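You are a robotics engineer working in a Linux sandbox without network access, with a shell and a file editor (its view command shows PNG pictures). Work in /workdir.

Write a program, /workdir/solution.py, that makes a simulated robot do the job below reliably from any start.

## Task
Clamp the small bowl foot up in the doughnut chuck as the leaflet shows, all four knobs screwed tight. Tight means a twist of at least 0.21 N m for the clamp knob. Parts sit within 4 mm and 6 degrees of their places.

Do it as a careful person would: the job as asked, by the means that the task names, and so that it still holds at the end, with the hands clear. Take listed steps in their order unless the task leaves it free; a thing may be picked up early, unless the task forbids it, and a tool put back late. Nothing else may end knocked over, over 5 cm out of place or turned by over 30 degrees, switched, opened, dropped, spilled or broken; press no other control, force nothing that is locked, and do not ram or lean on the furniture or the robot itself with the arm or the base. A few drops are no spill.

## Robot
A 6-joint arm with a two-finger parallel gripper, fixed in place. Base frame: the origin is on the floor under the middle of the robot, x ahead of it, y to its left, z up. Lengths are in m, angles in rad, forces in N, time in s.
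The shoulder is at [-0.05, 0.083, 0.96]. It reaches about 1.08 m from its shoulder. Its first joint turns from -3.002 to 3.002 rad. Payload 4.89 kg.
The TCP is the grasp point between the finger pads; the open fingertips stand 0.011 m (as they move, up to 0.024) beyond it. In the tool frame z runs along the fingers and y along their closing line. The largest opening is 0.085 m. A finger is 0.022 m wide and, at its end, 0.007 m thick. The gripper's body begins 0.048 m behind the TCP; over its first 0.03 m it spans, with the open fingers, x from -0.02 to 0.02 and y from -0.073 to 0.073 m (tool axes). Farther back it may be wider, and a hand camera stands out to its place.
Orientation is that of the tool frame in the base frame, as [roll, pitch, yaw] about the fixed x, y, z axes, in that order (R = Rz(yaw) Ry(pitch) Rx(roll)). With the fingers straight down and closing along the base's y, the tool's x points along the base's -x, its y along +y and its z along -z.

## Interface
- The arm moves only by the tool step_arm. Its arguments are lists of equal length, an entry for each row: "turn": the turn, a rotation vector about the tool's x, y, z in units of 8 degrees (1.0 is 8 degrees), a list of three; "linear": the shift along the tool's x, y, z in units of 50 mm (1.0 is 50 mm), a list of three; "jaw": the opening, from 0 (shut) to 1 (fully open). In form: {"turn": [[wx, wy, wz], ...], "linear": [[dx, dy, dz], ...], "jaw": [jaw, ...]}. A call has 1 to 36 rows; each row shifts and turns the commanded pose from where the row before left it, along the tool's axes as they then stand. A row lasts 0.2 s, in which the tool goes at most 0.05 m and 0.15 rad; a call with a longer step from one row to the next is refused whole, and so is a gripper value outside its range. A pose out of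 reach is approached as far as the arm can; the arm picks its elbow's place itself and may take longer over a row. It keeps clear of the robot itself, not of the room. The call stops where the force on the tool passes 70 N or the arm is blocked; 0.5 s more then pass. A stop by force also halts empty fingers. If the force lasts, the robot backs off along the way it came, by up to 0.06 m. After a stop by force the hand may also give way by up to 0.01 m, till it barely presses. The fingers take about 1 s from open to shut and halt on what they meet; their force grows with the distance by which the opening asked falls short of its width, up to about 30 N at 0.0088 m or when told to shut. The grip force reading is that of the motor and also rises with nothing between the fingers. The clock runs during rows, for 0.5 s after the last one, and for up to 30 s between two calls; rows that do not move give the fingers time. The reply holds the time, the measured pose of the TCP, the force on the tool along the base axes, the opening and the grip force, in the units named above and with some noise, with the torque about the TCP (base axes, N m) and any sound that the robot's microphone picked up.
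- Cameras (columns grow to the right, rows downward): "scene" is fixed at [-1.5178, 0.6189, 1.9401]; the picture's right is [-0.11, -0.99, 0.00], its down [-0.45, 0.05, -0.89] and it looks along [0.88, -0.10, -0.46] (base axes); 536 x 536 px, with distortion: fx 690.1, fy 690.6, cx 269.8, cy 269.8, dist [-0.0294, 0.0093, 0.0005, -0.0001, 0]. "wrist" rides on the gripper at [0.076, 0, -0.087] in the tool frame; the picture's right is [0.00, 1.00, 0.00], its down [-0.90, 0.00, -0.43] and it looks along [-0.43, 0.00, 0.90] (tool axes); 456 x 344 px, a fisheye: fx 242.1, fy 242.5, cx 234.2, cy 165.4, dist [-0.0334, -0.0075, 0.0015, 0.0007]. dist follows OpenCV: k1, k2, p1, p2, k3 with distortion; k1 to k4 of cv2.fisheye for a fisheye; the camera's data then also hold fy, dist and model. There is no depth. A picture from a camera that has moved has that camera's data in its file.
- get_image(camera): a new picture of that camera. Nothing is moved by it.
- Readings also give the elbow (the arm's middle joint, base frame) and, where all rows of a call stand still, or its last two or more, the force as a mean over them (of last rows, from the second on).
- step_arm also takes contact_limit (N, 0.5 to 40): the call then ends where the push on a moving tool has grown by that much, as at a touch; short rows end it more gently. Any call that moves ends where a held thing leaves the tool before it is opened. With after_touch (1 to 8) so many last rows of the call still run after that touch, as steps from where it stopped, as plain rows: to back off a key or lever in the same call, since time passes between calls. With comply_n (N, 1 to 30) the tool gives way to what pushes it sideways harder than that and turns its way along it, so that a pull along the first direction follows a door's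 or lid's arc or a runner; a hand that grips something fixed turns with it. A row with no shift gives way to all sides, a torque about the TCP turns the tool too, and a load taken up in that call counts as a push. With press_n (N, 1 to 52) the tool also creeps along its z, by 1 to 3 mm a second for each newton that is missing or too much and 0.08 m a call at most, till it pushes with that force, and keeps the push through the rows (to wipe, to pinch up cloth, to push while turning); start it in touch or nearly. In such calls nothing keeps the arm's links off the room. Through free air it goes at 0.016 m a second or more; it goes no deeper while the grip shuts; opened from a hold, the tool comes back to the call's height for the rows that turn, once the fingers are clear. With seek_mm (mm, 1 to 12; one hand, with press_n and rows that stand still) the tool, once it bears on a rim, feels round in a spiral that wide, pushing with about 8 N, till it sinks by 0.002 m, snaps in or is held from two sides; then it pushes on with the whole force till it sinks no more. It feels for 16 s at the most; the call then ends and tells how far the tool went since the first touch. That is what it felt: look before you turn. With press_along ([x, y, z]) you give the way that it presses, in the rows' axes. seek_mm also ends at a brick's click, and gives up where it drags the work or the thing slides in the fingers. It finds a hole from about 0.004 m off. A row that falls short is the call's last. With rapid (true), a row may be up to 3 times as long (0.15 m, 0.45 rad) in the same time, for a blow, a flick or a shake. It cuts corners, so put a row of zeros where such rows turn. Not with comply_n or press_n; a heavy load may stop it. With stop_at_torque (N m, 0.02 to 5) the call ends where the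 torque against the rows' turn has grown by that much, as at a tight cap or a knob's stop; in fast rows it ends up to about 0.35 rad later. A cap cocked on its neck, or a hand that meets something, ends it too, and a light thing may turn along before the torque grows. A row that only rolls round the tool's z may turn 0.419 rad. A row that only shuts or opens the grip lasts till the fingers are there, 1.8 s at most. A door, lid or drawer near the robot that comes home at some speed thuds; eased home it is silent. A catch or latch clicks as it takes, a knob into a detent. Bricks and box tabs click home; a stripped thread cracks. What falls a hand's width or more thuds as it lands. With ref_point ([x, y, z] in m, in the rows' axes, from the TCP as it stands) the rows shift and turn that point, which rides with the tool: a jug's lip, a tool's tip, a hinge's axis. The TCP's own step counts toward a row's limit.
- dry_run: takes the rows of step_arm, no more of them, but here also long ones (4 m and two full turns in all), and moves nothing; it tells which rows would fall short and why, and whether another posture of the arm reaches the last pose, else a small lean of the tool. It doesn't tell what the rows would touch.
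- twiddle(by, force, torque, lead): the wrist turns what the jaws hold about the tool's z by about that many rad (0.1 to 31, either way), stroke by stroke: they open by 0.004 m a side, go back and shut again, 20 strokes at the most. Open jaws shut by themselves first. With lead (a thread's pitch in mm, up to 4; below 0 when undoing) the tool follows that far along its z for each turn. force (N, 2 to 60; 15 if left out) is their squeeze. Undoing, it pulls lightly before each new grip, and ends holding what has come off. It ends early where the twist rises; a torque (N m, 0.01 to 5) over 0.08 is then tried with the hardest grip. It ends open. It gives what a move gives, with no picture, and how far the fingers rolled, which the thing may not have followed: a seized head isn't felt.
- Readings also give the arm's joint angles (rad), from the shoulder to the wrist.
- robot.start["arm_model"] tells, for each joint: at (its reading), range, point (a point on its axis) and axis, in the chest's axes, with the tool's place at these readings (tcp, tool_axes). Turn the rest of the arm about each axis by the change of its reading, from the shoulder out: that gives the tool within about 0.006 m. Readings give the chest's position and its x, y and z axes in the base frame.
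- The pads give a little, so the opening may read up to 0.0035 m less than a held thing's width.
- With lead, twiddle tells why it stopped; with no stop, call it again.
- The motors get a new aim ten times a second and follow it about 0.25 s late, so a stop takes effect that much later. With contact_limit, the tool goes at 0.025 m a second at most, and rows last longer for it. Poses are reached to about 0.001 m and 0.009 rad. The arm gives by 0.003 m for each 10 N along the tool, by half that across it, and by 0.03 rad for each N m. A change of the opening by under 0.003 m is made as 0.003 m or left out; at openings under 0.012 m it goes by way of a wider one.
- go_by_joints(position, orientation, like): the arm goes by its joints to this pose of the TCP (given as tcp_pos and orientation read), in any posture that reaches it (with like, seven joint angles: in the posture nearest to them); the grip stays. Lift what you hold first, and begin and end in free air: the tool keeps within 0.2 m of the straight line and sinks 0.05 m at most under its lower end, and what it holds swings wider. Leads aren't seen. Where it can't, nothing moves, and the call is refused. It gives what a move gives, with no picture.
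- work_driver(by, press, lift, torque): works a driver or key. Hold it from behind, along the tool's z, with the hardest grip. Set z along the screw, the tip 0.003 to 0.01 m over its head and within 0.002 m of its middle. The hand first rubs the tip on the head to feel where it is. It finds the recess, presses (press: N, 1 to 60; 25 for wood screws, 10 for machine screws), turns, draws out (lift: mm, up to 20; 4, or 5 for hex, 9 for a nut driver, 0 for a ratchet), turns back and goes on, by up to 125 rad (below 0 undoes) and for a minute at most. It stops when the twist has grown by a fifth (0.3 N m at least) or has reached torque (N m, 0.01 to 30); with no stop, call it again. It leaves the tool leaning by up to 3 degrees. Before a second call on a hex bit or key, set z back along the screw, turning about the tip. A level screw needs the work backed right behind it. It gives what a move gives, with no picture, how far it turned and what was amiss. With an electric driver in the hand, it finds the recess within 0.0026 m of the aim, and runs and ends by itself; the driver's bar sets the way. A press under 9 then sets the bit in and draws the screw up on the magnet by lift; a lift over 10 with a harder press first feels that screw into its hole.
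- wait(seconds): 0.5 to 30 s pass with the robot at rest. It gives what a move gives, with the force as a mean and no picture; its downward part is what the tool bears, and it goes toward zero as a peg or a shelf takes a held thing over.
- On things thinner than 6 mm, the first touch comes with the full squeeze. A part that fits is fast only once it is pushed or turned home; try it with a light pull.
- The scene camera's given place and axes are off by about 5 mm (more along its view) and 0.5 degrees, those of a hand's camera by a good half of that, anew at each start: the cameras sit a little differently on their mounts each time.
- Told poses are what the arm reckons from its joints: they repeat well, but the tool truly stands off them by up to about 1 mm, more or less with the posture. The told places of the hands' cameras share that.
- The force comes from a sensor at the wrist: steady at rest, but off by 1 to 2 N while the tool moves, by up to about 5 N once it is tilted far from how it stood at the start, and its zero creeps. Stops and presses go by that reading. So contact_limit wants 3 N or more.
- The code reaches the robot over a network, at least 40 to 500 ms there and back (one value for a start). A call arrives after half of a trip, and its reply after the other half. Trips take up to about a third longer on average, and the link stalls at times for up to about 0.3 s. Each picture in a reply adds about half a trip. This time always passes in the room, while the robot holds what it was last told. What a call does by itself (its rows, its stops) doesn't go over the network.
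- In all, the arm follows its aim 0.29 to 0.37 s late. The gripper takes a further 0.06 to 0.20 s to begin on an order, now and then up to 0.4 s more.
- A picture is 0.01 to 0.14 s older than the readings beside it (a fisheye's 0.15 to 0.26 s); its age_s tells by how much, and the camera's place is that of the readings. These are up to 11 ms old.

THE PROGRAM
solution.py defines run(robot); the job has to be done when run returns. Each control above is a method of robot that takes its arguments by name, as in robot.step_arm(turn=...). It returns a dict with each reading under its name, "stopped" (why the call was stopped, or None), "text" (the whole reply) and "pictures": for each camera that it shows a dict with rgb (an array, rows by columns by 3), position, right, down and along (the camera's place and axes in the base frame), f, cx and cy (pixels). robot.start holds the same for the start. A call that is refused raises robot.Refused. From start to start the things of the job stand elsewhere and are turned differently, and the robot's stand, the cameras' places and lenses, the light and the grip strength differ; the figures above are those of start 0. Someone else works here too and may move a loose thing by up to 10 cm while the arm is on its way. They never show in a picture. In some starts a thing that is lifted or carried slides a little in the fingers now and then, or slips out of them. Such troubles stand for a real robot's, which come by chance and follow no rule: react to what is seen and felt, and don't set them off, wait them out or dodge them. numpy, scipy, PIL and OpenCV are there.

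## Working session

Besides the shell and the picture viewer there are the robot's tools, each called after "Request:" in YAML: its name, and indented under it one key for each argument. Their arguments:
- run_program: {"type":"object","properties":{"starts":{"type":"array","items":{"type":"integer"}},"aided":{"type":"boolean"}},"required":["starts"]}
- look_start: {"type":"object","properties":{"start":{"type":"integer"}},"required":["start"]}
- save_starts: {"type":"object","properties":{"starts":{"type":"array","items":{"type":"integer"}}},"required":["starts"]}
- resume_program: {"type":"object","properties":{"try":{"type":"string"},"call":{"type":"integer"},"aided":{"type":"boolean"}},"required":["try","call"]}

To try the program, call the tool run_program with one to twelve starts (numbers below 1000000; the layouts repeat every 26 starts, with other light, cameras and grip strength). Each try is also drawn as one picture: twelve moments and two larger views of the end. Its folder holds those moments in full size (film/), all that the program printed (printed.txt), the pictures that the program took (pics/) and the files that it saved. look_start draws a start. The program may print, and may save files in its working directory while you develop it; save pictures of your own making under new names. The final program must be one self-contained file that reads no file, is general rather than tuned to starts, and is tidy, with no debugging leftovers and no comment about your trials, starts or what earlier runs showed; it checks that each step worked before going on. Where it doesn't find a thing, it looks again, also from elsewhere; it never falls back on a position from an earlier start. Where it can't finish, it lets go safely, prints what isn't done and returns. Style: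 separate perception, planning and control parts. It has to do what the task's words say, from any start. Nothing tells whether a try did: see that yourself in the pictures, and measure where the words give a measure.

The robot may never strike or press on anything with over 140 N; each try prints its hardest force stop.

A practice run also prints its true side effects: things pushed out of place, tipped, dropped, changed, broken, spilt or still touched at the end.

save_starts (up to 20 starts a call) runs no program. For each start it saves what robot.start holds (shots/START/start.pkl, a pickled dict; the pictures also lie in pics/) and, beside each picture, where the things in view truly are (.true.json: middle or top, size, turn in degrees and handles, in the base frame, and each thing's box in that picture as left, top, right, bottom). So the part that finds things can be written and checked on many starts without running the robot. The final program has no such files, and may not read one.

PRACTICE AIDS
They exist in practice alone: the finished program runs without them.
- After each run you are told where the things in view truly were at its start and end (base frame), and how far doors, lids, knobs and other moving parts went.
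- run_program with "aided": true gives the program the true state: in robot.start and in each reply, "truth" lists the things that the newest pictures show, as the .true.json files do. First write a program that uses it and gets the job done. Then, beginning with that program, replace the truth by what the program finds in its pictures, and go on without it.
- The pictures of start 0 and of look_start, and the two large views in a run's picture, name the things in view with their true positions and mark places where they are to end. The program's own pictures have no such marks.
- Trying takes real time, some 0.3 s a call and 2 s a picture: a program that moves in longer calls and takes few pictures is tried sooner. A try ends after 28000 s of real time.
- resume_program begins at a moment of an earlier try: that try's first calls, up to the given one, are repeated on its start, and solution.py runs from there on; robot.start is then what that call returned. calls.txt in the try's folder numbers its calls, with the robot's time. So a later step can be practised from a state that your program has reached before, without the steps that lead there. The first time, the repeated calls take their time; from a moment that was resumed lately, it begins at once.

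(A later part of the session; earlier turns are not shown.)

View /workdir/view/a.png

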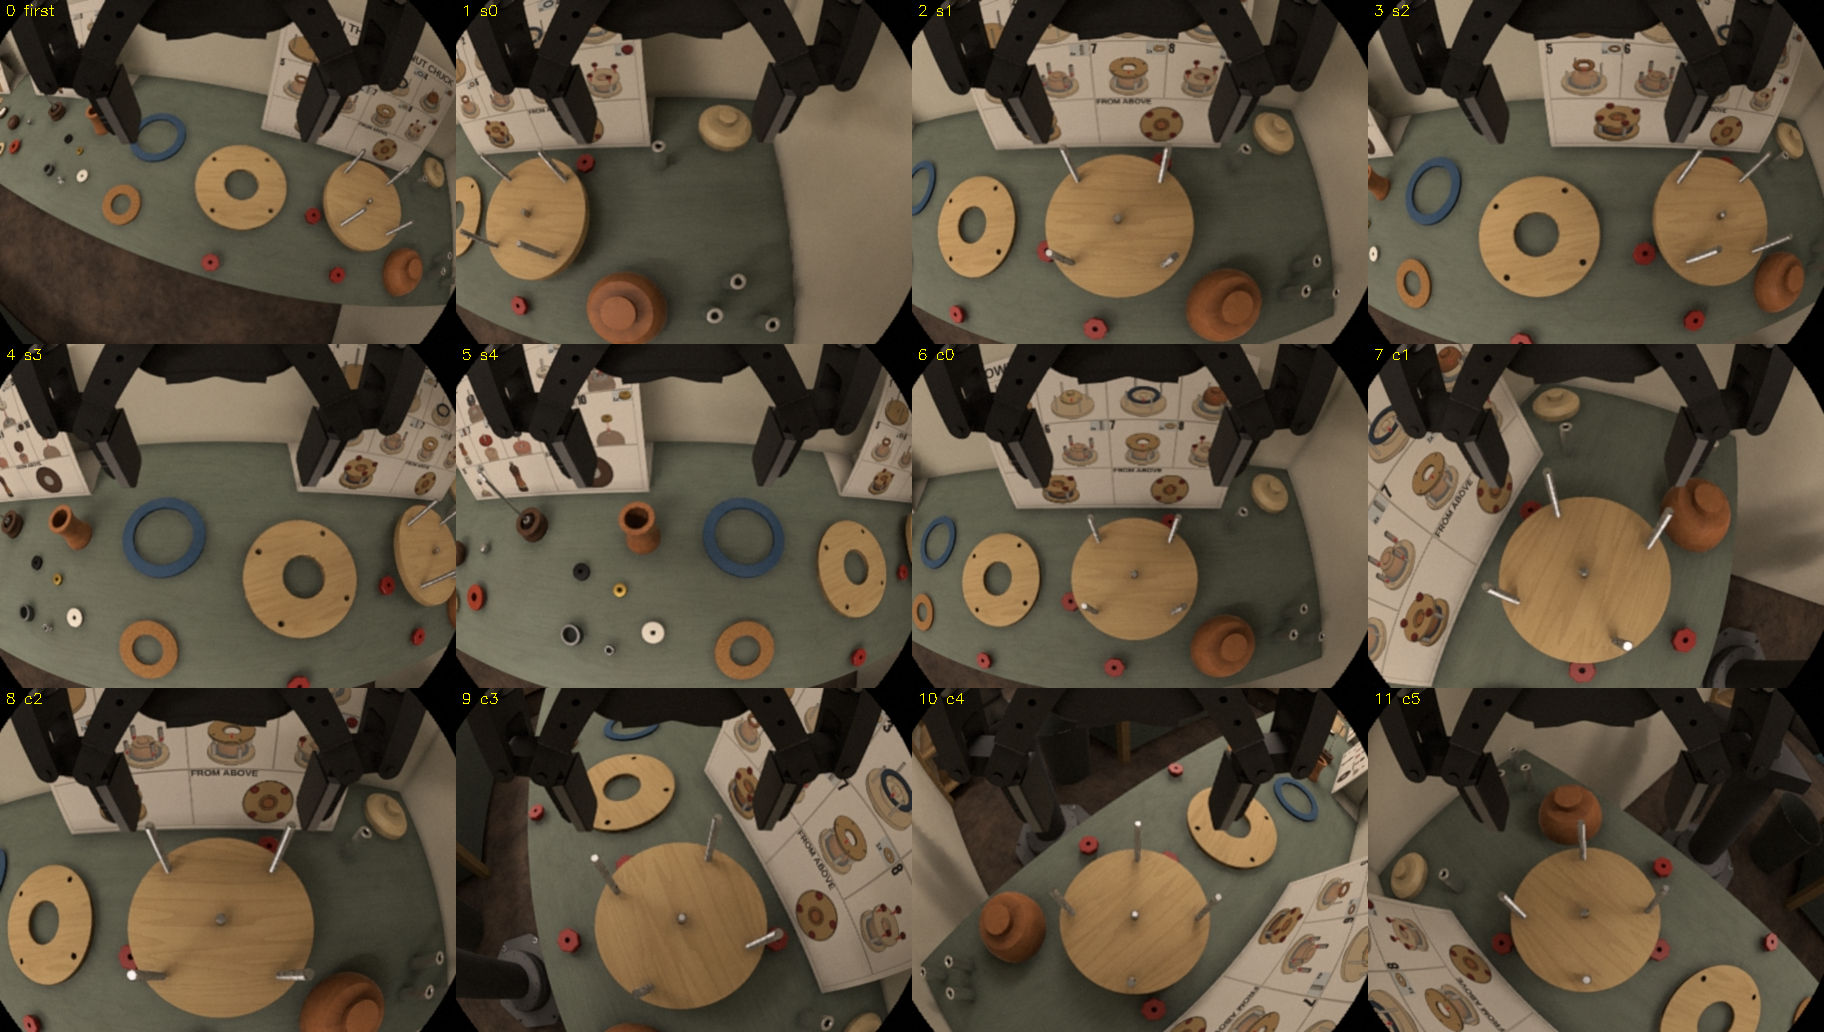

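Request:
run_program:
  starts: [26,27,28,29,30,31,32,33,34,36,37,38]
  aided: true

```text
start 26: the program ran to its end; ended at 78 s after 47 calls; force stops 0; side effects: none; picture: runs/009_start26/film.png
truly, at the start (base frame, m): centring block middle [0.856, 0.337, 0.76], turned -49.0 degrees; rim pad middle [0.454, 0.782, 0.744], turned 20.0 degrees; small tenoned bowl middle [0.728, 0.265, 0.77], turned -58.0 degrees; cork collar middle [0.357, 0.61, 0.744], turned -126.0 degrees; clamp ring middle [0.569, 0.571, 0.746], turned 41.0 degrees; stop sleeve middle [0.919, 0.242, 0.771], turned -139.0 degrees; stop sleeve middle [0.757, 0.149, 0.771], turned -5.0 degrees; stop sleeve middle [1.031, 0.311, 0.771], turned -166.0 degrees; stop sleeve middle [0.839, 0.163, 0.771], turned -42.0 degrees; clamp knob middle [0.603, 0.301, 0.749], turned -152.0 degrees; clamp knob middle [0.578, 0.387, 0.749], turned 165.0 degrees; clamp knob middle [0.461, 0.482, 0.749], turned 101.0 degrees; clamp knob middle [0.397, 0.513, 0.749], turned -158.0 degrees
truly, at the end (base frame, m): centring block middle [0.856, 0.337, 0.76], turned -49.0 degrees; rim pad middle [0.454, 0.782, 0.744], turned 20.0 degrees; small tenoned bowl middle [0.728, 0.265, 0.77], turned -58.0 degrees; cork collar middle [0.357, 0.61, 0.744], turned -126.0 degrees; clamp ring middle [0.569, 0.571, 0.746], turned 41.0 degrees; stop sleeve middle [0.919, 0.242, 0.771], turned -139.0 degrees; stop sleeve middle [0.757, 0.149, 0.771], turned -5.0 degrees; stop sleeve middle [1.031, 0.311, 0.771], turned -166.0 degrees; stop sleeve middle [0.839, 0.163, 0.771], turned -42.0 degrees; clamp knob middle [0.603, 0.301, 0.749], turned -152.0 degrees; clamp knob middle [0.578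, 0.387, 0.749], turned 165.0 degrees; clamp knob middle [0.461, 0.482, 0.749], turned 101.0 degrees; clamp knob middle [0.397, 0.513, 0.749], turned -158.0 degrees; shaft guide middle [0.197, 0.786, 0.744], turned -45.0 degrees; doughnut chuck leaflet middle [0.799, 0.59, 0.887], turned -45.0 degrees; mill spring middle [0.133, 0.808, 0.748], turned -45.0 degrees
chuck [0.685 0.415 0.798] 0.7629408836364746 45.209133102639015 [-0.03307772 -0.19853735  4.7310452 ]

start 27: the program ran to its end; ended at 91 s after 47 calls; force stops 0; side effects: none; picture: runs/009_start27/film.png
truly, at the start (base frame, m): centring block middle [0.818, 0.347, 0.76], turned -128.0 degrees; rim pad middle [0.422, 0.898, 0.744], turned -160.0 degrees; small tenoned bowl middle [0.7, 0.285, 0.77], turned -45.0 degrees; cork collar middle [0.314, 0.729, 0.744], turned -176.0 degrees; clamp ring middle [0.522, 0.631, 0.746], turned -45.0 degrees; stop sleeve middle [0.889, 0.303, 0.771], turned -138.0 degrees; stop sleeve middle [0.709, 0.157, 0.771], turned 24.0 degrees; stop sleeve middle [0.851, 0.234, 0.771], turned -8.0 degrees; stop sleeve middle [0.886, 0.19, 0.771], turned -111.0 degrees; clamp knob middle [0.472, 0.427, 0.749], turned 152.0 degrees; clamp knob middle [0.573, 0.333, 0.749], turned -151.0 degrees; clamp knob middle [0.338, 0.542, 0.749], turned 37.0 degrees; clamp knob middle [0.248, 0.846, 0.749], turned 13.0 degrees; doughnut chuck leaflet middle [0.764, 0.625, 0.887], turned -45.0 degrees
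truly, at the end (base frame, m): centring block middle [0.818, 0.347, 0.76], turned -128.0 degrees; rim pad middle [0.422, 0.898, 0.744], turned -160.0 degrees; small tenoned bowl middle [0.7, 0.285, 0.77], turned -45.0 degrees; cork collar middle [0.314, 0.729, 0.744], turned -176.0 degrees; clamp ring middle [0.522, 0.631, 0.746], turned -45.0 degrees; stop sleeve middle [0.889, 0.303, 0.771], turned -138.0 degrees; stop sleeve middle [0.851, 0.234, 0.771], turned -8.0 degrees; stop sleeve middle [0.886, 0.19, 0.771], turned -111.0 degrees; clamp knob middle [0.472, 0.427, 0.749], turned 152.0 degrees; clamp knob middle [0.573, 0.333, 0.749], turned -151.0 degrees; clamp knob middle [0.338, 0.542, 0.749], turned 37.0 degrees; clamp knob middle [0.248, 0.846, 0.749], turned 13.0 degrees; mill barrel middle [0.25, 0.938, 0.775], turned -45.0 degrees; shaft guide middle [0.161, 0.822, 0.744], turned -45.0 degrees; brass spacer middle [0.168, 0.899, 0.744], turned -45.0 degrees; mill spring middle [0.098, 0.843, 0.748], turned -45.0 degrees
chuck [0.65  0.445 0.798] 0.8561628460884094 44.89614174012865 [-0.05306339 -0.18325949  4.730494  ]

start 28: the program ran to its end; ended at 87 s after 51 calls; force stops 0; side effects: none; picture: runs/009_start28/film.png
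truly, at the start (base frame, m): centring block middle [0.692, 0.331, 0.76], turned -42.0 degrees; rim pad middle [0.252, 0.806, 0.744], turned -51.0 degrees; small tenoned bowl middle [0.545, 0.266, 0.77], turned 160.0 degrees; cork collar middle [0.12, 0.702, 0.744], turned 25.0 degrees; clamp ring middle [0.42, 0.5, 0.746], turned -133.0 degrees; stop sleeve middle [0.66, 0.12, 0.771], turned 128.0 degrees; stop sleeve middle [0.657, 0.21, 0.771], turned 172.0 degrees; stop sleeve middle [0.76, 0.282, 0.771], turned 163.0 degrees; stop sleeve middle [0.62, 0.182, 0.771], turned -173.0 degrees; clamp knob middle [0.247, 0.612, 0.749], turned -161.0 degrees; clamp knob middle [0.395, 0.326, 0.749], turned -104.0 degrees; clamp knob middle [0.315, 0.642, 0.749], turned 86.0 degrees; clamp knob middle [0.337, 0.386, 0.749], turned 123.0 degrees
truly, at the end (base frame, m): centring block middle [0.692, 0.331, 0.76], turned -42.0 degrees; rim pad middle [0.252, 0.806, 0.744], turned -51.0 degrees; small tenoned bowl middle [0.545, 0.266, 0.77], turned 160.0 degrees; cork collar middle [0.12, 0.702, 0.744], turned 25.0 degrees; clamp ring middle [0.42, 0.5, 0.746], turned -133.0 degrees; stop sleeve middle [0.66, 0.12, 0.771], turned 128.0 degrees; stop sleeve middle [0.657, 0.21, 0.771], turned 172.0 degrees; stop sleeve middle [0.76, 0.282, 0.771], turned 163.0 degrees; stop sleeve middle [0.62, 0.182, 0.771], turned -173.0 degrees; clamp knob middle [0.247, 0.612, 0.749], turned -161.0 degrees; clamp knob middle [0.395, 0.326, 0.749], turned -104.0 degrees; clamp knob middle [0.315, 0.642, 0.749], turned 86.0 degrees; clamp knob middle [0.337, 0.386, 0.749], turned 123.0 degrees; doughnut chuck leaflet middle [0.678, 0.564, 0.887], turned -45.0 degrees
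chuck [0.54  0.415 0.798] 0.7324146628379822 45.542944859764695 [-0.06524181 -0.05003786  4.688806  ]

start 29: the program ran to its end; ended at 75 s after 47 calls; force stops 0; side effects: none; picture: runs/009_start29/film.png
truly, at the start (base frame, m): centring block middle [0.727, 0.332, 0.76], turned -48.0 degrees; rim pad middle [0.343, 0.801, 0.744], turned -88.0 degrees; small tenoned bowl middle [0.659, 0.195, 0.77], turned -44.0 degrees; cork collar middle [0.131, 0.639, 0.744], turned 146.0 degrees; clamp ring middle [0.424, 0.554, 0.746], turned -56.0 degrees; stop sleeve middle [0.847, 0.236, 0.771], turned -14.0 degrees; stop sleeve middle [0.741, 0.092, 0.771], turned -82.0 degrees; stop sleeve middle [0.601, 0.294, 0.771], turned -96.0 degrees; stop sleeve middle [0.647, 0.466, 0.771], turned -58.0 degrees; clamp knob middle [0.507, 0.261, 0.749], turned 65.0 degrees; clamp knob middle [0.28, 0.616, 0.749], turned 132.0 degrees; clamp knob middle [0.165, 0.778, 0.749], turned 175.0 degrees; clamp knob middle [0.24, 0.665, 0.749], turned -48.0 degrees
truly, at the end (base frame, m): centring block middle [0.727, 0.332, 0.76], turned -48.0 degrees; rim pad middle [0.343, 0.801, 0.744], turned -88.0 degrees; small tenoned bowl middle [0.659, 0.195, 0.77], turned -44.0 degrees; cork collar middle [0.131, 0.639, 0.744], turned 146.0 degrees; clamp ring middle [0.424, 0.554, 0.746], turned -56.0 degrees; stop sleeve middle [0.847, 0.236, 0.771], turned -14.0 degrees; stop sleeve middle [0.741, 0.092, 0.771], turned -82.0 degrees; stop sleeve middle [0.601, 0.294, 0.771], turned -96.0 degrees; stop sleeve middle [0.647, 0.466, 0.771], turned -58.0 degrees; clamp knob middle [0.507, 0.261, 0.749], turned 65.0 degrees; clamp knob middle [0.28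, 0.616, 0.749], turned 132.0 degrees; clamp knob middle [0.165, 0.778, 0.749], turned 175.0 degrees; clamp knob middle [0.24, 0.665, 0.749], turned -48.0 degrees; shaft guide middle [0.055, 0.786, 0.744], turned -45.0 degrees; mill barrel middle [0.144, 0.903, 0.775], turned -45.0 degrees; brass spacer middle [0.062, 0.864, 0.744], turned -45.0 degrees
chuck [0.545 0.41  0.798] 0.7834646701812744 44.953908992547596 [-0.06815577 -0.14853954  4.716735  ]

start 30: the program ran to its end; ended at 85 s after 51 calls; force stops 0; side effects: none; picture: runs/009_start30/film.png
truly, at the start (base frame, m): centring block middle [0.875, 0.386, 0.76], turned -39.0 degrees; rim pad middle [0.425, 0.838, 0.744], turned 129.0 degrees; small tenoned bowl middle [0.776, 0.289, 0.77], turned -62.0 degrees; cork collar middle [0.308, 0.685, 0.744], turned -157.0 degrees; clamp ring middle [0.584, 0.636, 0.746], turned -46.0 degrees; stop sleeve middle [1.002, 0.398, 0.771], turned -24.0 degrees; stop sleeve middle [0.663, 0.267, 0.771], turned 54.0 degrees; stop sleeve middle [0.629, 0.497, 0.771], turned -5.0 degrees; stop sleeve middle [0.904, 0.254, 0.771], turned -135.0 degrees; clamp knob middle [0.536, 0.501, 0.749], turned -134.0 degrees; clamp knob middle [0.605, 0.414, 0.749], turned 26.0 degrees; clamp knob middle [0.429, 0.606, 0.749], turned -19.0 degrees; clamp knob middle [0.478, 0.72, 0.749], turned 125.0 degrees
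truly, at the end (base frame, m): centring block middle [0.875, 0.386, 0.76], turned -39.0 degrees; rim pad middle [0.425, 0.838, 0.744], turned 129.0 degrees; small tenoned bowl middle [0.776, 0.289, 0.77], turned -62.0 degrees; cork collar middle [0.308, 0.685, 0.744], turned -157.0 degrees; clamp ring middle [0.584, 0.636, 0.746], turned -46.0 degrees; stop sleeve middle [1.002, 0.398, 0.771], turned -24.0 degrees; stop sleeve middle [0.663, 0.267, 0.771], turned 54.0 degrees; stop sleeve middle [0.629, 0.497, 0.771], turned -5.0 degrees; stop sleeve middle [0.904, 0.254, 0.771], turned -135.0 degrees; clamp knob middle [0.536, 0.501, 0.749], turned -134.0 degrees; clamp knob middle [0.605, 0.414, 0.749], turned 26.0 degrees; clamp knob middle [0.429, 0.606, 0.749], turned -19.0 degrees; clamp knob middle [0.478, 0.72, 0.749], turned 125.0 degrees; mill barrel middle [0.32, 0.938, 0.775], turned -45.0 degrees; shaft guide middle [0.232, 0.822, 0.744], turned -45.0 degrees; brass spacer middle [0.239, 0.899, 0.744], turned -45.0 degrees
chuck [0.725 0.445 0.798] 0.7940908074378967 45.041315391384984 [-0.08833551 -0.15491772  4.7146363 ]

start 31: the program ran to its end; ended at 79 s after 47 calls; force stops 0; side effects: none; picture: runs/009_start31/film.png
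truly, at the start (base frame, m): centring block middle [0.881, 0.229, 0.76], turned 118.0 degrees; rim pad middle [0.44, 0.748, 0.744], turned -158.0 degrees; small tenoned bowl middle [0.713, 0.163, 0.77], turned -152.0 degrees; cork collar middle [0.286, 0.634, 0.744], turned -152.0 degrees; clamp ring middle [0.533, 0.534, 0.746], turned -44.0 degrees; stop sleeve middle [0.8, 0.066, 0.771], turned -168.0 degrees; stop sleeve middle [0.844, 0.315, 0.771], turned -35.0 degrees; stop sleeve middle [1.056, 0.304, 0.771], turned -158.0 degrees; stop sleeve middle [0.829, 0.019, 0.771], turned -86.0 degrees; clamp knob middle [0.354, 0.545, 0.749], turned 151.0 degrees; clamp knob middle [0.547, 0.354, 0.749], turned 47.0 degrees; clamp knob middle [0.429, 0.395, 0.749], turned 167.0 degrees; clamp knob middle [0.395, 0.486, 0.749], turned -27.0 degrees
truly, at the end (base frame, m): centring block middle [0.881, 0.229, 0.76], turned 118.0 degrees; rim pad middle [0.44, 0.748, 0.744], turned -158.0 degrees; small tenoned bowl middle [0.713, 0.163, 0.77], turned -152.0 degrees; cork collar middle [0.286, 0.634, 0.744], turned -152.0 degrees; clamp ring middle [0.533, 0.534, 0.746], turned -44.0 degrees; stop sleeve middle [0.8, 0.066, 0.771], turned -168.0 degrees; stop sleeve middle [0.844, 0.315, 0.771], turned -35.0 degrees; stop sleeve middle [1.056, 0.304, 0.771], turned -158.0 degrees; stop sleeve middle [0.829, 0.019, 0.771], turned -86.0 degrees; clamp knob middle [0.354, 0.545, 0.749], turned 151.0 degrees; clamp knob middle [0.547, 0.354, 0.749], turned 47.0 degrees; clamp knob middle [0.429, 0.395, 0.749], turned 167.0 degrees; clamp knob middle [0.395, 0.486, 0.749], turned -27.0 degrees; shaft guide middle [0.197, 0.716, 0.744], turned -45.0 degrees; mill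 barrel middle [0.285, 0.832, 0.775], turned -45.0 degrees; mill spring middle [0.133, 0.737, 0.748], turned -45.0 degrees
chuck [0.69  0.34  0.798] 0.8953244686126709 45.23193993315662 [-0.07633042 -0.07656288  4.922777  ]

start 32: the program ran to its end; ended at 93 s after 47 calls; force stops 0; side effects: none; picture: runs/009_start32/film.png
truly, at the start (base frame, m): centring block middle [0.802, 0.089, 0.76], turned 135.0 degrees; rim pad middle [0.316, 0.746, 0.744], turned 159.0 degrees; small tenoned bowl middle [0.707, 0.205, 0.77], turned -100.0 degrees; cork collar middle [0.225, 0.596, 0.744], turned 46.0 degrees; clamp ring middle [0.486, 0.525, 0.746], turned -45.0 degrees; stop sleeve middle [0.852, 0.167, 0.771], turned -72.0 degrees; stop sleeve middle [0.519, 0.242, 0.771], turned -109.0 degrees; stop sleeve middle [0.838, 0.246, 0.771], turned -92.0 degrees; stop sleeve middle [0.929, 0.161, 0.771], turned 154.0 degrees; clamp knob middle [0.373, 0.374, 0.749], turned 113.0 degrees; clamp knob middle [0.473, 0.276, 0.749], turned 51.0 degrees; clamp knob middle [0.5, 0.338, 0.749], turned -127.0 degrees; clamp knob middle [0.346, 0.434, 0.749], turned 46.0 degrees; doughnut chuck leaflet middle [0.729, 0.519, 0.887], turned -45.0 degrees
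truly, at the end (base frame, m): centring block middle [0.802, 0.089, 0.76], turned 135.0 degrees; rim pad middle [0.316, 0.746, 0.744], turned 159.0 degrees; small tenoned bowl middle [0.707, 0.205, 0.77], turned -100.0 degrees; cork collar middle [0.225, 0.596, 0.744], turned 46.0 degrees; clamp ring middle [0.486, 0.525, 0.746], turned -45.0 degrees; stop sleeve middle [0.852, 0.167, 0.771], turned -72.0 degrees; stop sleeve middle [0.519, 0.242, 0.771], turned -109.0 degrees; stop sleeve middle [0.838, 0.246, 0.771], turned -92.0 degrees; stop sleeve middle [0.929, 0.161, 0.771], turned 154.0 degrees; clamp knob middle [0.373, 0.374, 0.749], turned 113.0 degrees; clamp knob middle [0.473, 0.276, 0.749], turned 51.0 degrees; clamp knob middle [0.5, 0.338, 0.749], turned -127.0 degrees; clamp knob middle [0.346, 0.434, 0.749], turned 46.0 degrees; doughnut chuck leaflet middle [0.729, 0.519, 0.887], turned -45.0 degrees; shaft guide middle [0.126, 0.716, 0.744], turned -45.0 degrees; mill barrel middle [0.214, 0.832, 0.775], turned -45.0 degrees
chuck [0.62  0.335 0.798] 0.8742316961288452 45.38335414152983 [-0.09543991 -0.12580156  4.914698  ]

start 33: the program ran to its end; ended at 96 s after 47 calls; force stops 0; side effects: none; picture: runs/009_start33/film.png
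truly, at the start (base frame, m): centring block middle [0.646, 0.321, 0.76], turned 163.0 degrees; rim pad middle [0.327, 0.699, 0.744], turned 134.0 degrees; small tenoned bowl middle [0.527, 0.205, 0.77], turned 111.0 degrees; cork collar middle [0.236, 0.85, 0.744], turned -141.0 degrees; clamp ring middle [0.416, 0.513, 0.746], turned -36.0 degrees; stop sleeve middle [0.841, 0.264, 0.771], turned 54.0 degrees; stop sleeve middle [0.651, 0.168, 0.771], turned -46.0 degrees; stop sleeve middle [0.847, 0.443, 0.771], turned -151.0 degrees; stop sleeve middle [0.719, 0.116, 0.771], turned 46.0 degrees; clamp knob middle [0.257, 0.613, 0.749], turned 173.0 degrees; clamp knob middle [0.046, 0.708, 0.749], turned -29.0 degrees; clamp knob middle [0.277, 0.451, 0.749], turned -45.0 degrees; clamp knob middle [0.463, 0.318, 0.749], turned 53.0 degrees
truly, at the end (base frame, m): centring block middle [0.646, 0.321, 0.76], turned 163.0 degrees; rim pad middle [0.327, 0.699, 0.744], turned 134.0 degrees; small tenoned bowl middle [0.527, 0.205, 0.77], turned 111.0 degrees; cork collar middle [0.236, 0.85, 0.744], turned -141.0 degrees; clamp ring middle [0.416, 0.513, 0.746], turned -36.0 degrees; stop sleeve middle [0.841, 0.264, 0.771], turned 54.0 degrees; stop sleeve middle [0.651, 0.168, 0.771], turned -46.0 degrees; stop sleeve middle [0.847, 0.443, 0.771], turned -151.0 degrees; stop sleeve middle [0.719, 0.116, 0.771], turned 46.0 degrees; clamp knob middle [0.257, 0.613, 0.749], turned 173.0 degrees; clamp knob middle [0.046, 0.708, 0.749], turned -29.0 degrees; clamp knob middle [0.277, 0.451, 0.749], turned -45.0 degrees; clamp knob middle [0.463, 0.318, 0.749], turned 53.0 degrees; doughnut chuck leaflet middle [0.613, 0.628, 0.887], turned -46.0 degrees
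chuck [0.545 0.41  0.798] 0.6677143573760986 44.953908992547596 [-0.09372377 -0.08392382  4.6138964 ]

start 34: the program ran to its end; ended at 78 s after 47 calls; force stops 0; side effects: none; picture: runs/009_start34/film.png
truly, at the start (base frame, m): centring block middle [0.939, 0.382, 0.76], turned 21.0 degrees; rim pad middle [0.463, 0.813, 0.744], turned 76.0 degrees; small tenoned bowl middle [0.719, 0.302, 0.77], turned -11.0 degrees; cork collar middle [0.296, 0.726, 0.744], turned -2.0 degrees; clamp ring middle [0.566, 0.588, 0.746], turned -44.0 degrees; stop sleeve middle [0.909, 0.274, 0.771], turned -113.0 degrees; stop sleeve middle [0.596, 0.42, 0.771], turned -45.0 degrees; stop sleeve middle [0.814, 0.214, 0.771], turned -95.0 degrees; stop sleeve middle [0.841, 0.152, 0.771], turned 117.0 degrees; clamp knob middle [0.601, 0.351, 0.749], turned 45.0 degrees; clamp knob middle [0.536, 0.433, 0.749], turned 124.0 degrees; clamp knob middle [0.467, 0.494, 0.749], turned 69.0 degrees; clamp knob middle [0.394, 0.644, 0.749], turned 166.0 degrees
truly, at the end (base frame, m): centring block middle [0.939, 0.382, 0.76], turned 21.0 degrees; rim pad middle [0.463, 0.813, 0.744], turned 76.0 degrees; small tenoned bowl middle [0.719, 0.302, 0.77], turned -11.0 degrees; cork collar middle [0.296, 0.726, 0.744], turned -2.0 degrees; clamp ring middle [0.566, 0.588, 0.746], turned -44.0 degrees; stop sleeve middle [0.909, 0.274, 0.771], turned -113.0 degrees; stop sleeve middle [0.596, 0.42, 0.771], turned -45.0 degrees; stop sleeve middle [0.814, 0.214, 0.771], turned -95.0 degrees; stop sleeve middle [0.841, 0.152, 0.771], turned 117.0 degrees; clamp knob middle [0.601, 0.351, 0.749], turned 45.0 degrees; clamp knob middle [0.536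, 0.433, 0.749], turned 124.0 degrees; clamp knob middle [0.467, 0.494, 0.749], turned 69.0 degrees; clamp knob middle [0.394, 0.644, 0.749], turned 166.0 degrees; shaft guide middle [0.197, 0.857, 0.744], turned -45.0 degrees; mill barrel middle [0.285, 0.974, 0.775], turned -45.0 degrees; brass spacer middle [0.204, 0.935, 0.744], turned -45.0 degrees
chuck [0.685 0.48  0.798] 0.7948134541511536 44.52007885425544 [-0.03411627 -0.19389439  5.007447  ]

start 36: the program ran to its end; ended at 91 s after 49 calls; force stops 0; side effects: none; picture: runs/009_start36/film.png
truly, at the start (base frame, m): centring block middle [0.566, -0.676, 0.76], turned -132.0 degrees; rim pad middle [1.069, -0.253, 0.744], turned 145.0 degrees; small tenoned bowl middle [0.415, -0.617, 0.77], turned -113.0 degrees; cork collar middle [0.975, -0.106, 0.744], turned -161.0 degrees; clamp ring middle [0.838, -0.335, 0.746], turned -37.0 degrees; stop sleeve middle [0.52, -0.557, 0.771], turned 38.0 degrees; stop sleeve middle [0.64, -0.621, 0.771], turned -93.0 degrees; stop sleeve middle [0.523, -0.763, 0.771], turned -68.0 degrees; stop sleeve middle [0.448, -0.743, 0.771], turned -36.0 degrees; clamp knob middle [0.497, -0.468, 0.749], turned 122.0 degrees; clamp knob middle [0.728, -0.226, 0.749], turned -13.0 degrees; clamp knob middle [0.674, -0.372, 0.749], turned -132.0 degrees; clamp knob middle [0.886, -0.174, 0.749], turned -162.0 degrees
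truly, at the end (base frame, m): centring block middle [0.566, -0.676, 0.76], turned -132.0 degrees; rim pad middle [1.069, -0.253, 0.744], turned 145.0 degrees; small tenoned bowl middle [0.415, -0.617, 0.77], turned -113.0 degrees; cork collar middle [0.975, -0.106, 0.744], turned -161.0 degrees; clamp ring middle [0.838, -0.335, 0.746], turned -37.0 degrees; stop sleeve middle [0.52, -0.557, 0.771], turned 38.0 degrees; stop sleeve middle [0.64, -0.621, 0.771], turned -93.0 degrees; stop sleeve middle [0.523, -0.763, 0.771], turned -68.0 degrees; stop sleeve middle [0.448, -0.743, 0.771], turned -36.0 degrees; clamp knob middle [0.497, -0.468, 0.749], turned 122.0 degrees; clamp knob middle [0.728, -0.226, 0.749], turned -13.0 degrees; clamp knob middle [0.674, -0.372, 0.749], turned -132.0 degrees; clamp knob middle [0.886, -0.174, 0.749], turned -162.0 degrees; shaft guide middle [1.034, -0.02, 0.744], turned -135.0 degrees; mill barrel middle [1.15, -0.108, 0.775], turned -135.0 degrees; brass spacer middle [1.112, -0.027, 0.744], turned -135.0 degrees
chuck [ 0.66  -0.51   0.798] 0.8886300921440125 -45.19424046668917 [-0.03872228 -0.13277125  4.849534  ]

start 37: the program ran to its end; ended at 84 s after 47 calls; force stops 0; side effects: none; picture: runs/009_start37/film.png
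truly, at the start (base frame, m): centring block middle [0.184, -0.75, 0.76], turned -137.0 degrees; rim pad middle [0.723, -0.255, 0.744], turned 9.0 degrees; small tenoned bowl middle [0.073, -0.576, 0.77], turned 4.0 degrees; cork collar middle [0.62, -0.11, 0.744], turned 155.0 degrees; clamp ring middle [0.44, -0.383, 0.746], turned -125.0 degrees; stop sleeve middle [0.156, -0.648, 0.771], turned 124.0 degrees; stop sleeve middle [0.151, -0.839, 0.771], turned 70.0 degrees; stop sleeve middle [0.111, -0.707, 0.771], turned -73.0 degrees; stop sleeve middle [-0.017, -0.652, 0.771], turned -46.0 degrees; clamp knob middle [0.195, -0.514, 0.749], turned 42.0 degrees; clamp knob middle [0.26, -0.344, 0.749], turned -100.0 degrees; clamp knob middle [0.649, -0.427, 0.749], turned -125.0 degrees; clamp knob middle [0.433, -0.173, 0.749], turned -103.0 degrees
truly, at the end (base frame, m): centring block middle [0.184, -0.75, 0.76], turned -137.0 degrees; rim pad middle [0.723, -0.255, 0.744], turned 9.0 degrees; small tenoned bowl middle [0.073, -0.576, 0.77], turned 4.0 degrees; cork collar middle [0.62, -0.11, 0.744], turned 155.0 degrees; clamp ring middle [0.44, -0.383, 0.746], turned -125.0 degrees; stop sleeve middle [0.156, -0.648, 0.771], turned 124.0 degrees; stop sleeve middle [0.151, -0.839, 0.771], turned 70.0 degrees; stop sleeve middle [0.111, -0.707, 0.771], turned -73.0 degrees; stop sleeve middle [-0.017, -0.652, 0.771], turned -46.0 degrees; clamp knob middle [0.195, -0.514, 0.749], turned 42.0 degrees; clamp knob middle [0.26, -0.344, 0.749], turned -100.0 degrees; clamp knob middle [0.649, -0.427, 0.749], turned -125.0 degrees; clamp knob middle [0.433, -0.173, 0.749], turned -103.0 degrees; shaft guide middle [0.68, -0.02, 0.744], turned -135.0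 degrees; mill spring middle [0.701, 0.044, 0.748], turned -135.0 degrees; brass spacer middle [0.758, -0.027, 0.744], turned -135.0 degrees
chuck [ 0.3   -0.515  0.798] 0.7749699354171753 -44.77816173293737 [-0.02802086 -0.16730452  4.8913136 ]

start 38: the program ran to its end; ended at 78 s after 47 calls; force stops 0; side effects: none; picture: runs/009_start38/film.png
truly, at the start (base frame, m): centring block middle [0.939, 0.311, 0.76], turned 111.0 degrees; rim pad middle [0.48, 0.784, 0.744], turned 132.0 degrees; small tenoned bowl middle [0.763, 0.272, 0.77], turned -66.0 degrees; cork collar middle [0.248, 0.677, 0.744], turned -23.0 degrees; clamp ring middle [0.521, 0.526, 0.746], turned -38.0 degrees; stop sleeve middle [0.836, 0.111, 0.771], turned 160.0 degrees; stop sleeve middle [0.557, 0.287, 0.771], turned -158.0 degrees; stop sleeve middle [0.636, 0.245, 0.771], turned 76.0 degrees; stop sleeve middle [0.769, 0.129, 0.771], turned 150.0 degrees; clamp knob middle [0.483, 0.332, 0.749], turned 87.0 degrees; clamp knob middle [0.362, 0.473, 0.749], turned 39.0 degrees; clamp knob middle [0.377, 0.609, 0.749], turned -56.0 degrees; clamp knob middle [0.305, 0.562, 0.749], turned -50.0 degrees
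truly, at the end (base frame, m): centring block middle [0.939, 0.311, 0.76], turned 111.0 degrees; rim pad middle [0.48, 0.784, 0.744], turned 132.0 degrees; small tenoned bowl middle [0.763, 0.272, 0.77], turned -66.0 degrees; cork collar middle [0.248, 0.677, 0.744], turned -23.0 degrees; clamp ring middle [0.521, 0.526, 0.746], turned -38.0 degrees; stop sleeve middle [0.836, 0.111, 0.771], turned 160.0 degrees; stop sleeve middle [0.557, 0.287, 0.771], turned -158.0 degrees; stop sleeve middle [0.636, 0.245, 0.771], turned 76.0 degrees; stop sleeve middle [0.769, 0.129, 0.771], turned 150.0 degrees; clamp knob middle [0.483, 0.332, 0.749], turned 87.0 degrees; clamp knob middle [0.362, 0.473, 0.749], turned 39.0 degrees; clamp knob middle [0.377, 0.609, 0.749], turned -56.0 degrees; clamp knob middle [0.305, 0.562, 0.749], turned -50.0 degrees; shaft guide middle [0.161, 0.751, 0.744], turned -45.0 degrees; mill spring middle [0.098, 0.772, 0.748], turned -45.0 degrees; mill barrel middle [0.25, 0.868, 0.775], turned -45.0 degrees
chuck [0.655 0.365 0.798] 0.7891282439231873 44.62882138854299 [-0.04271746 -0.13924646  4.782726  ]
```

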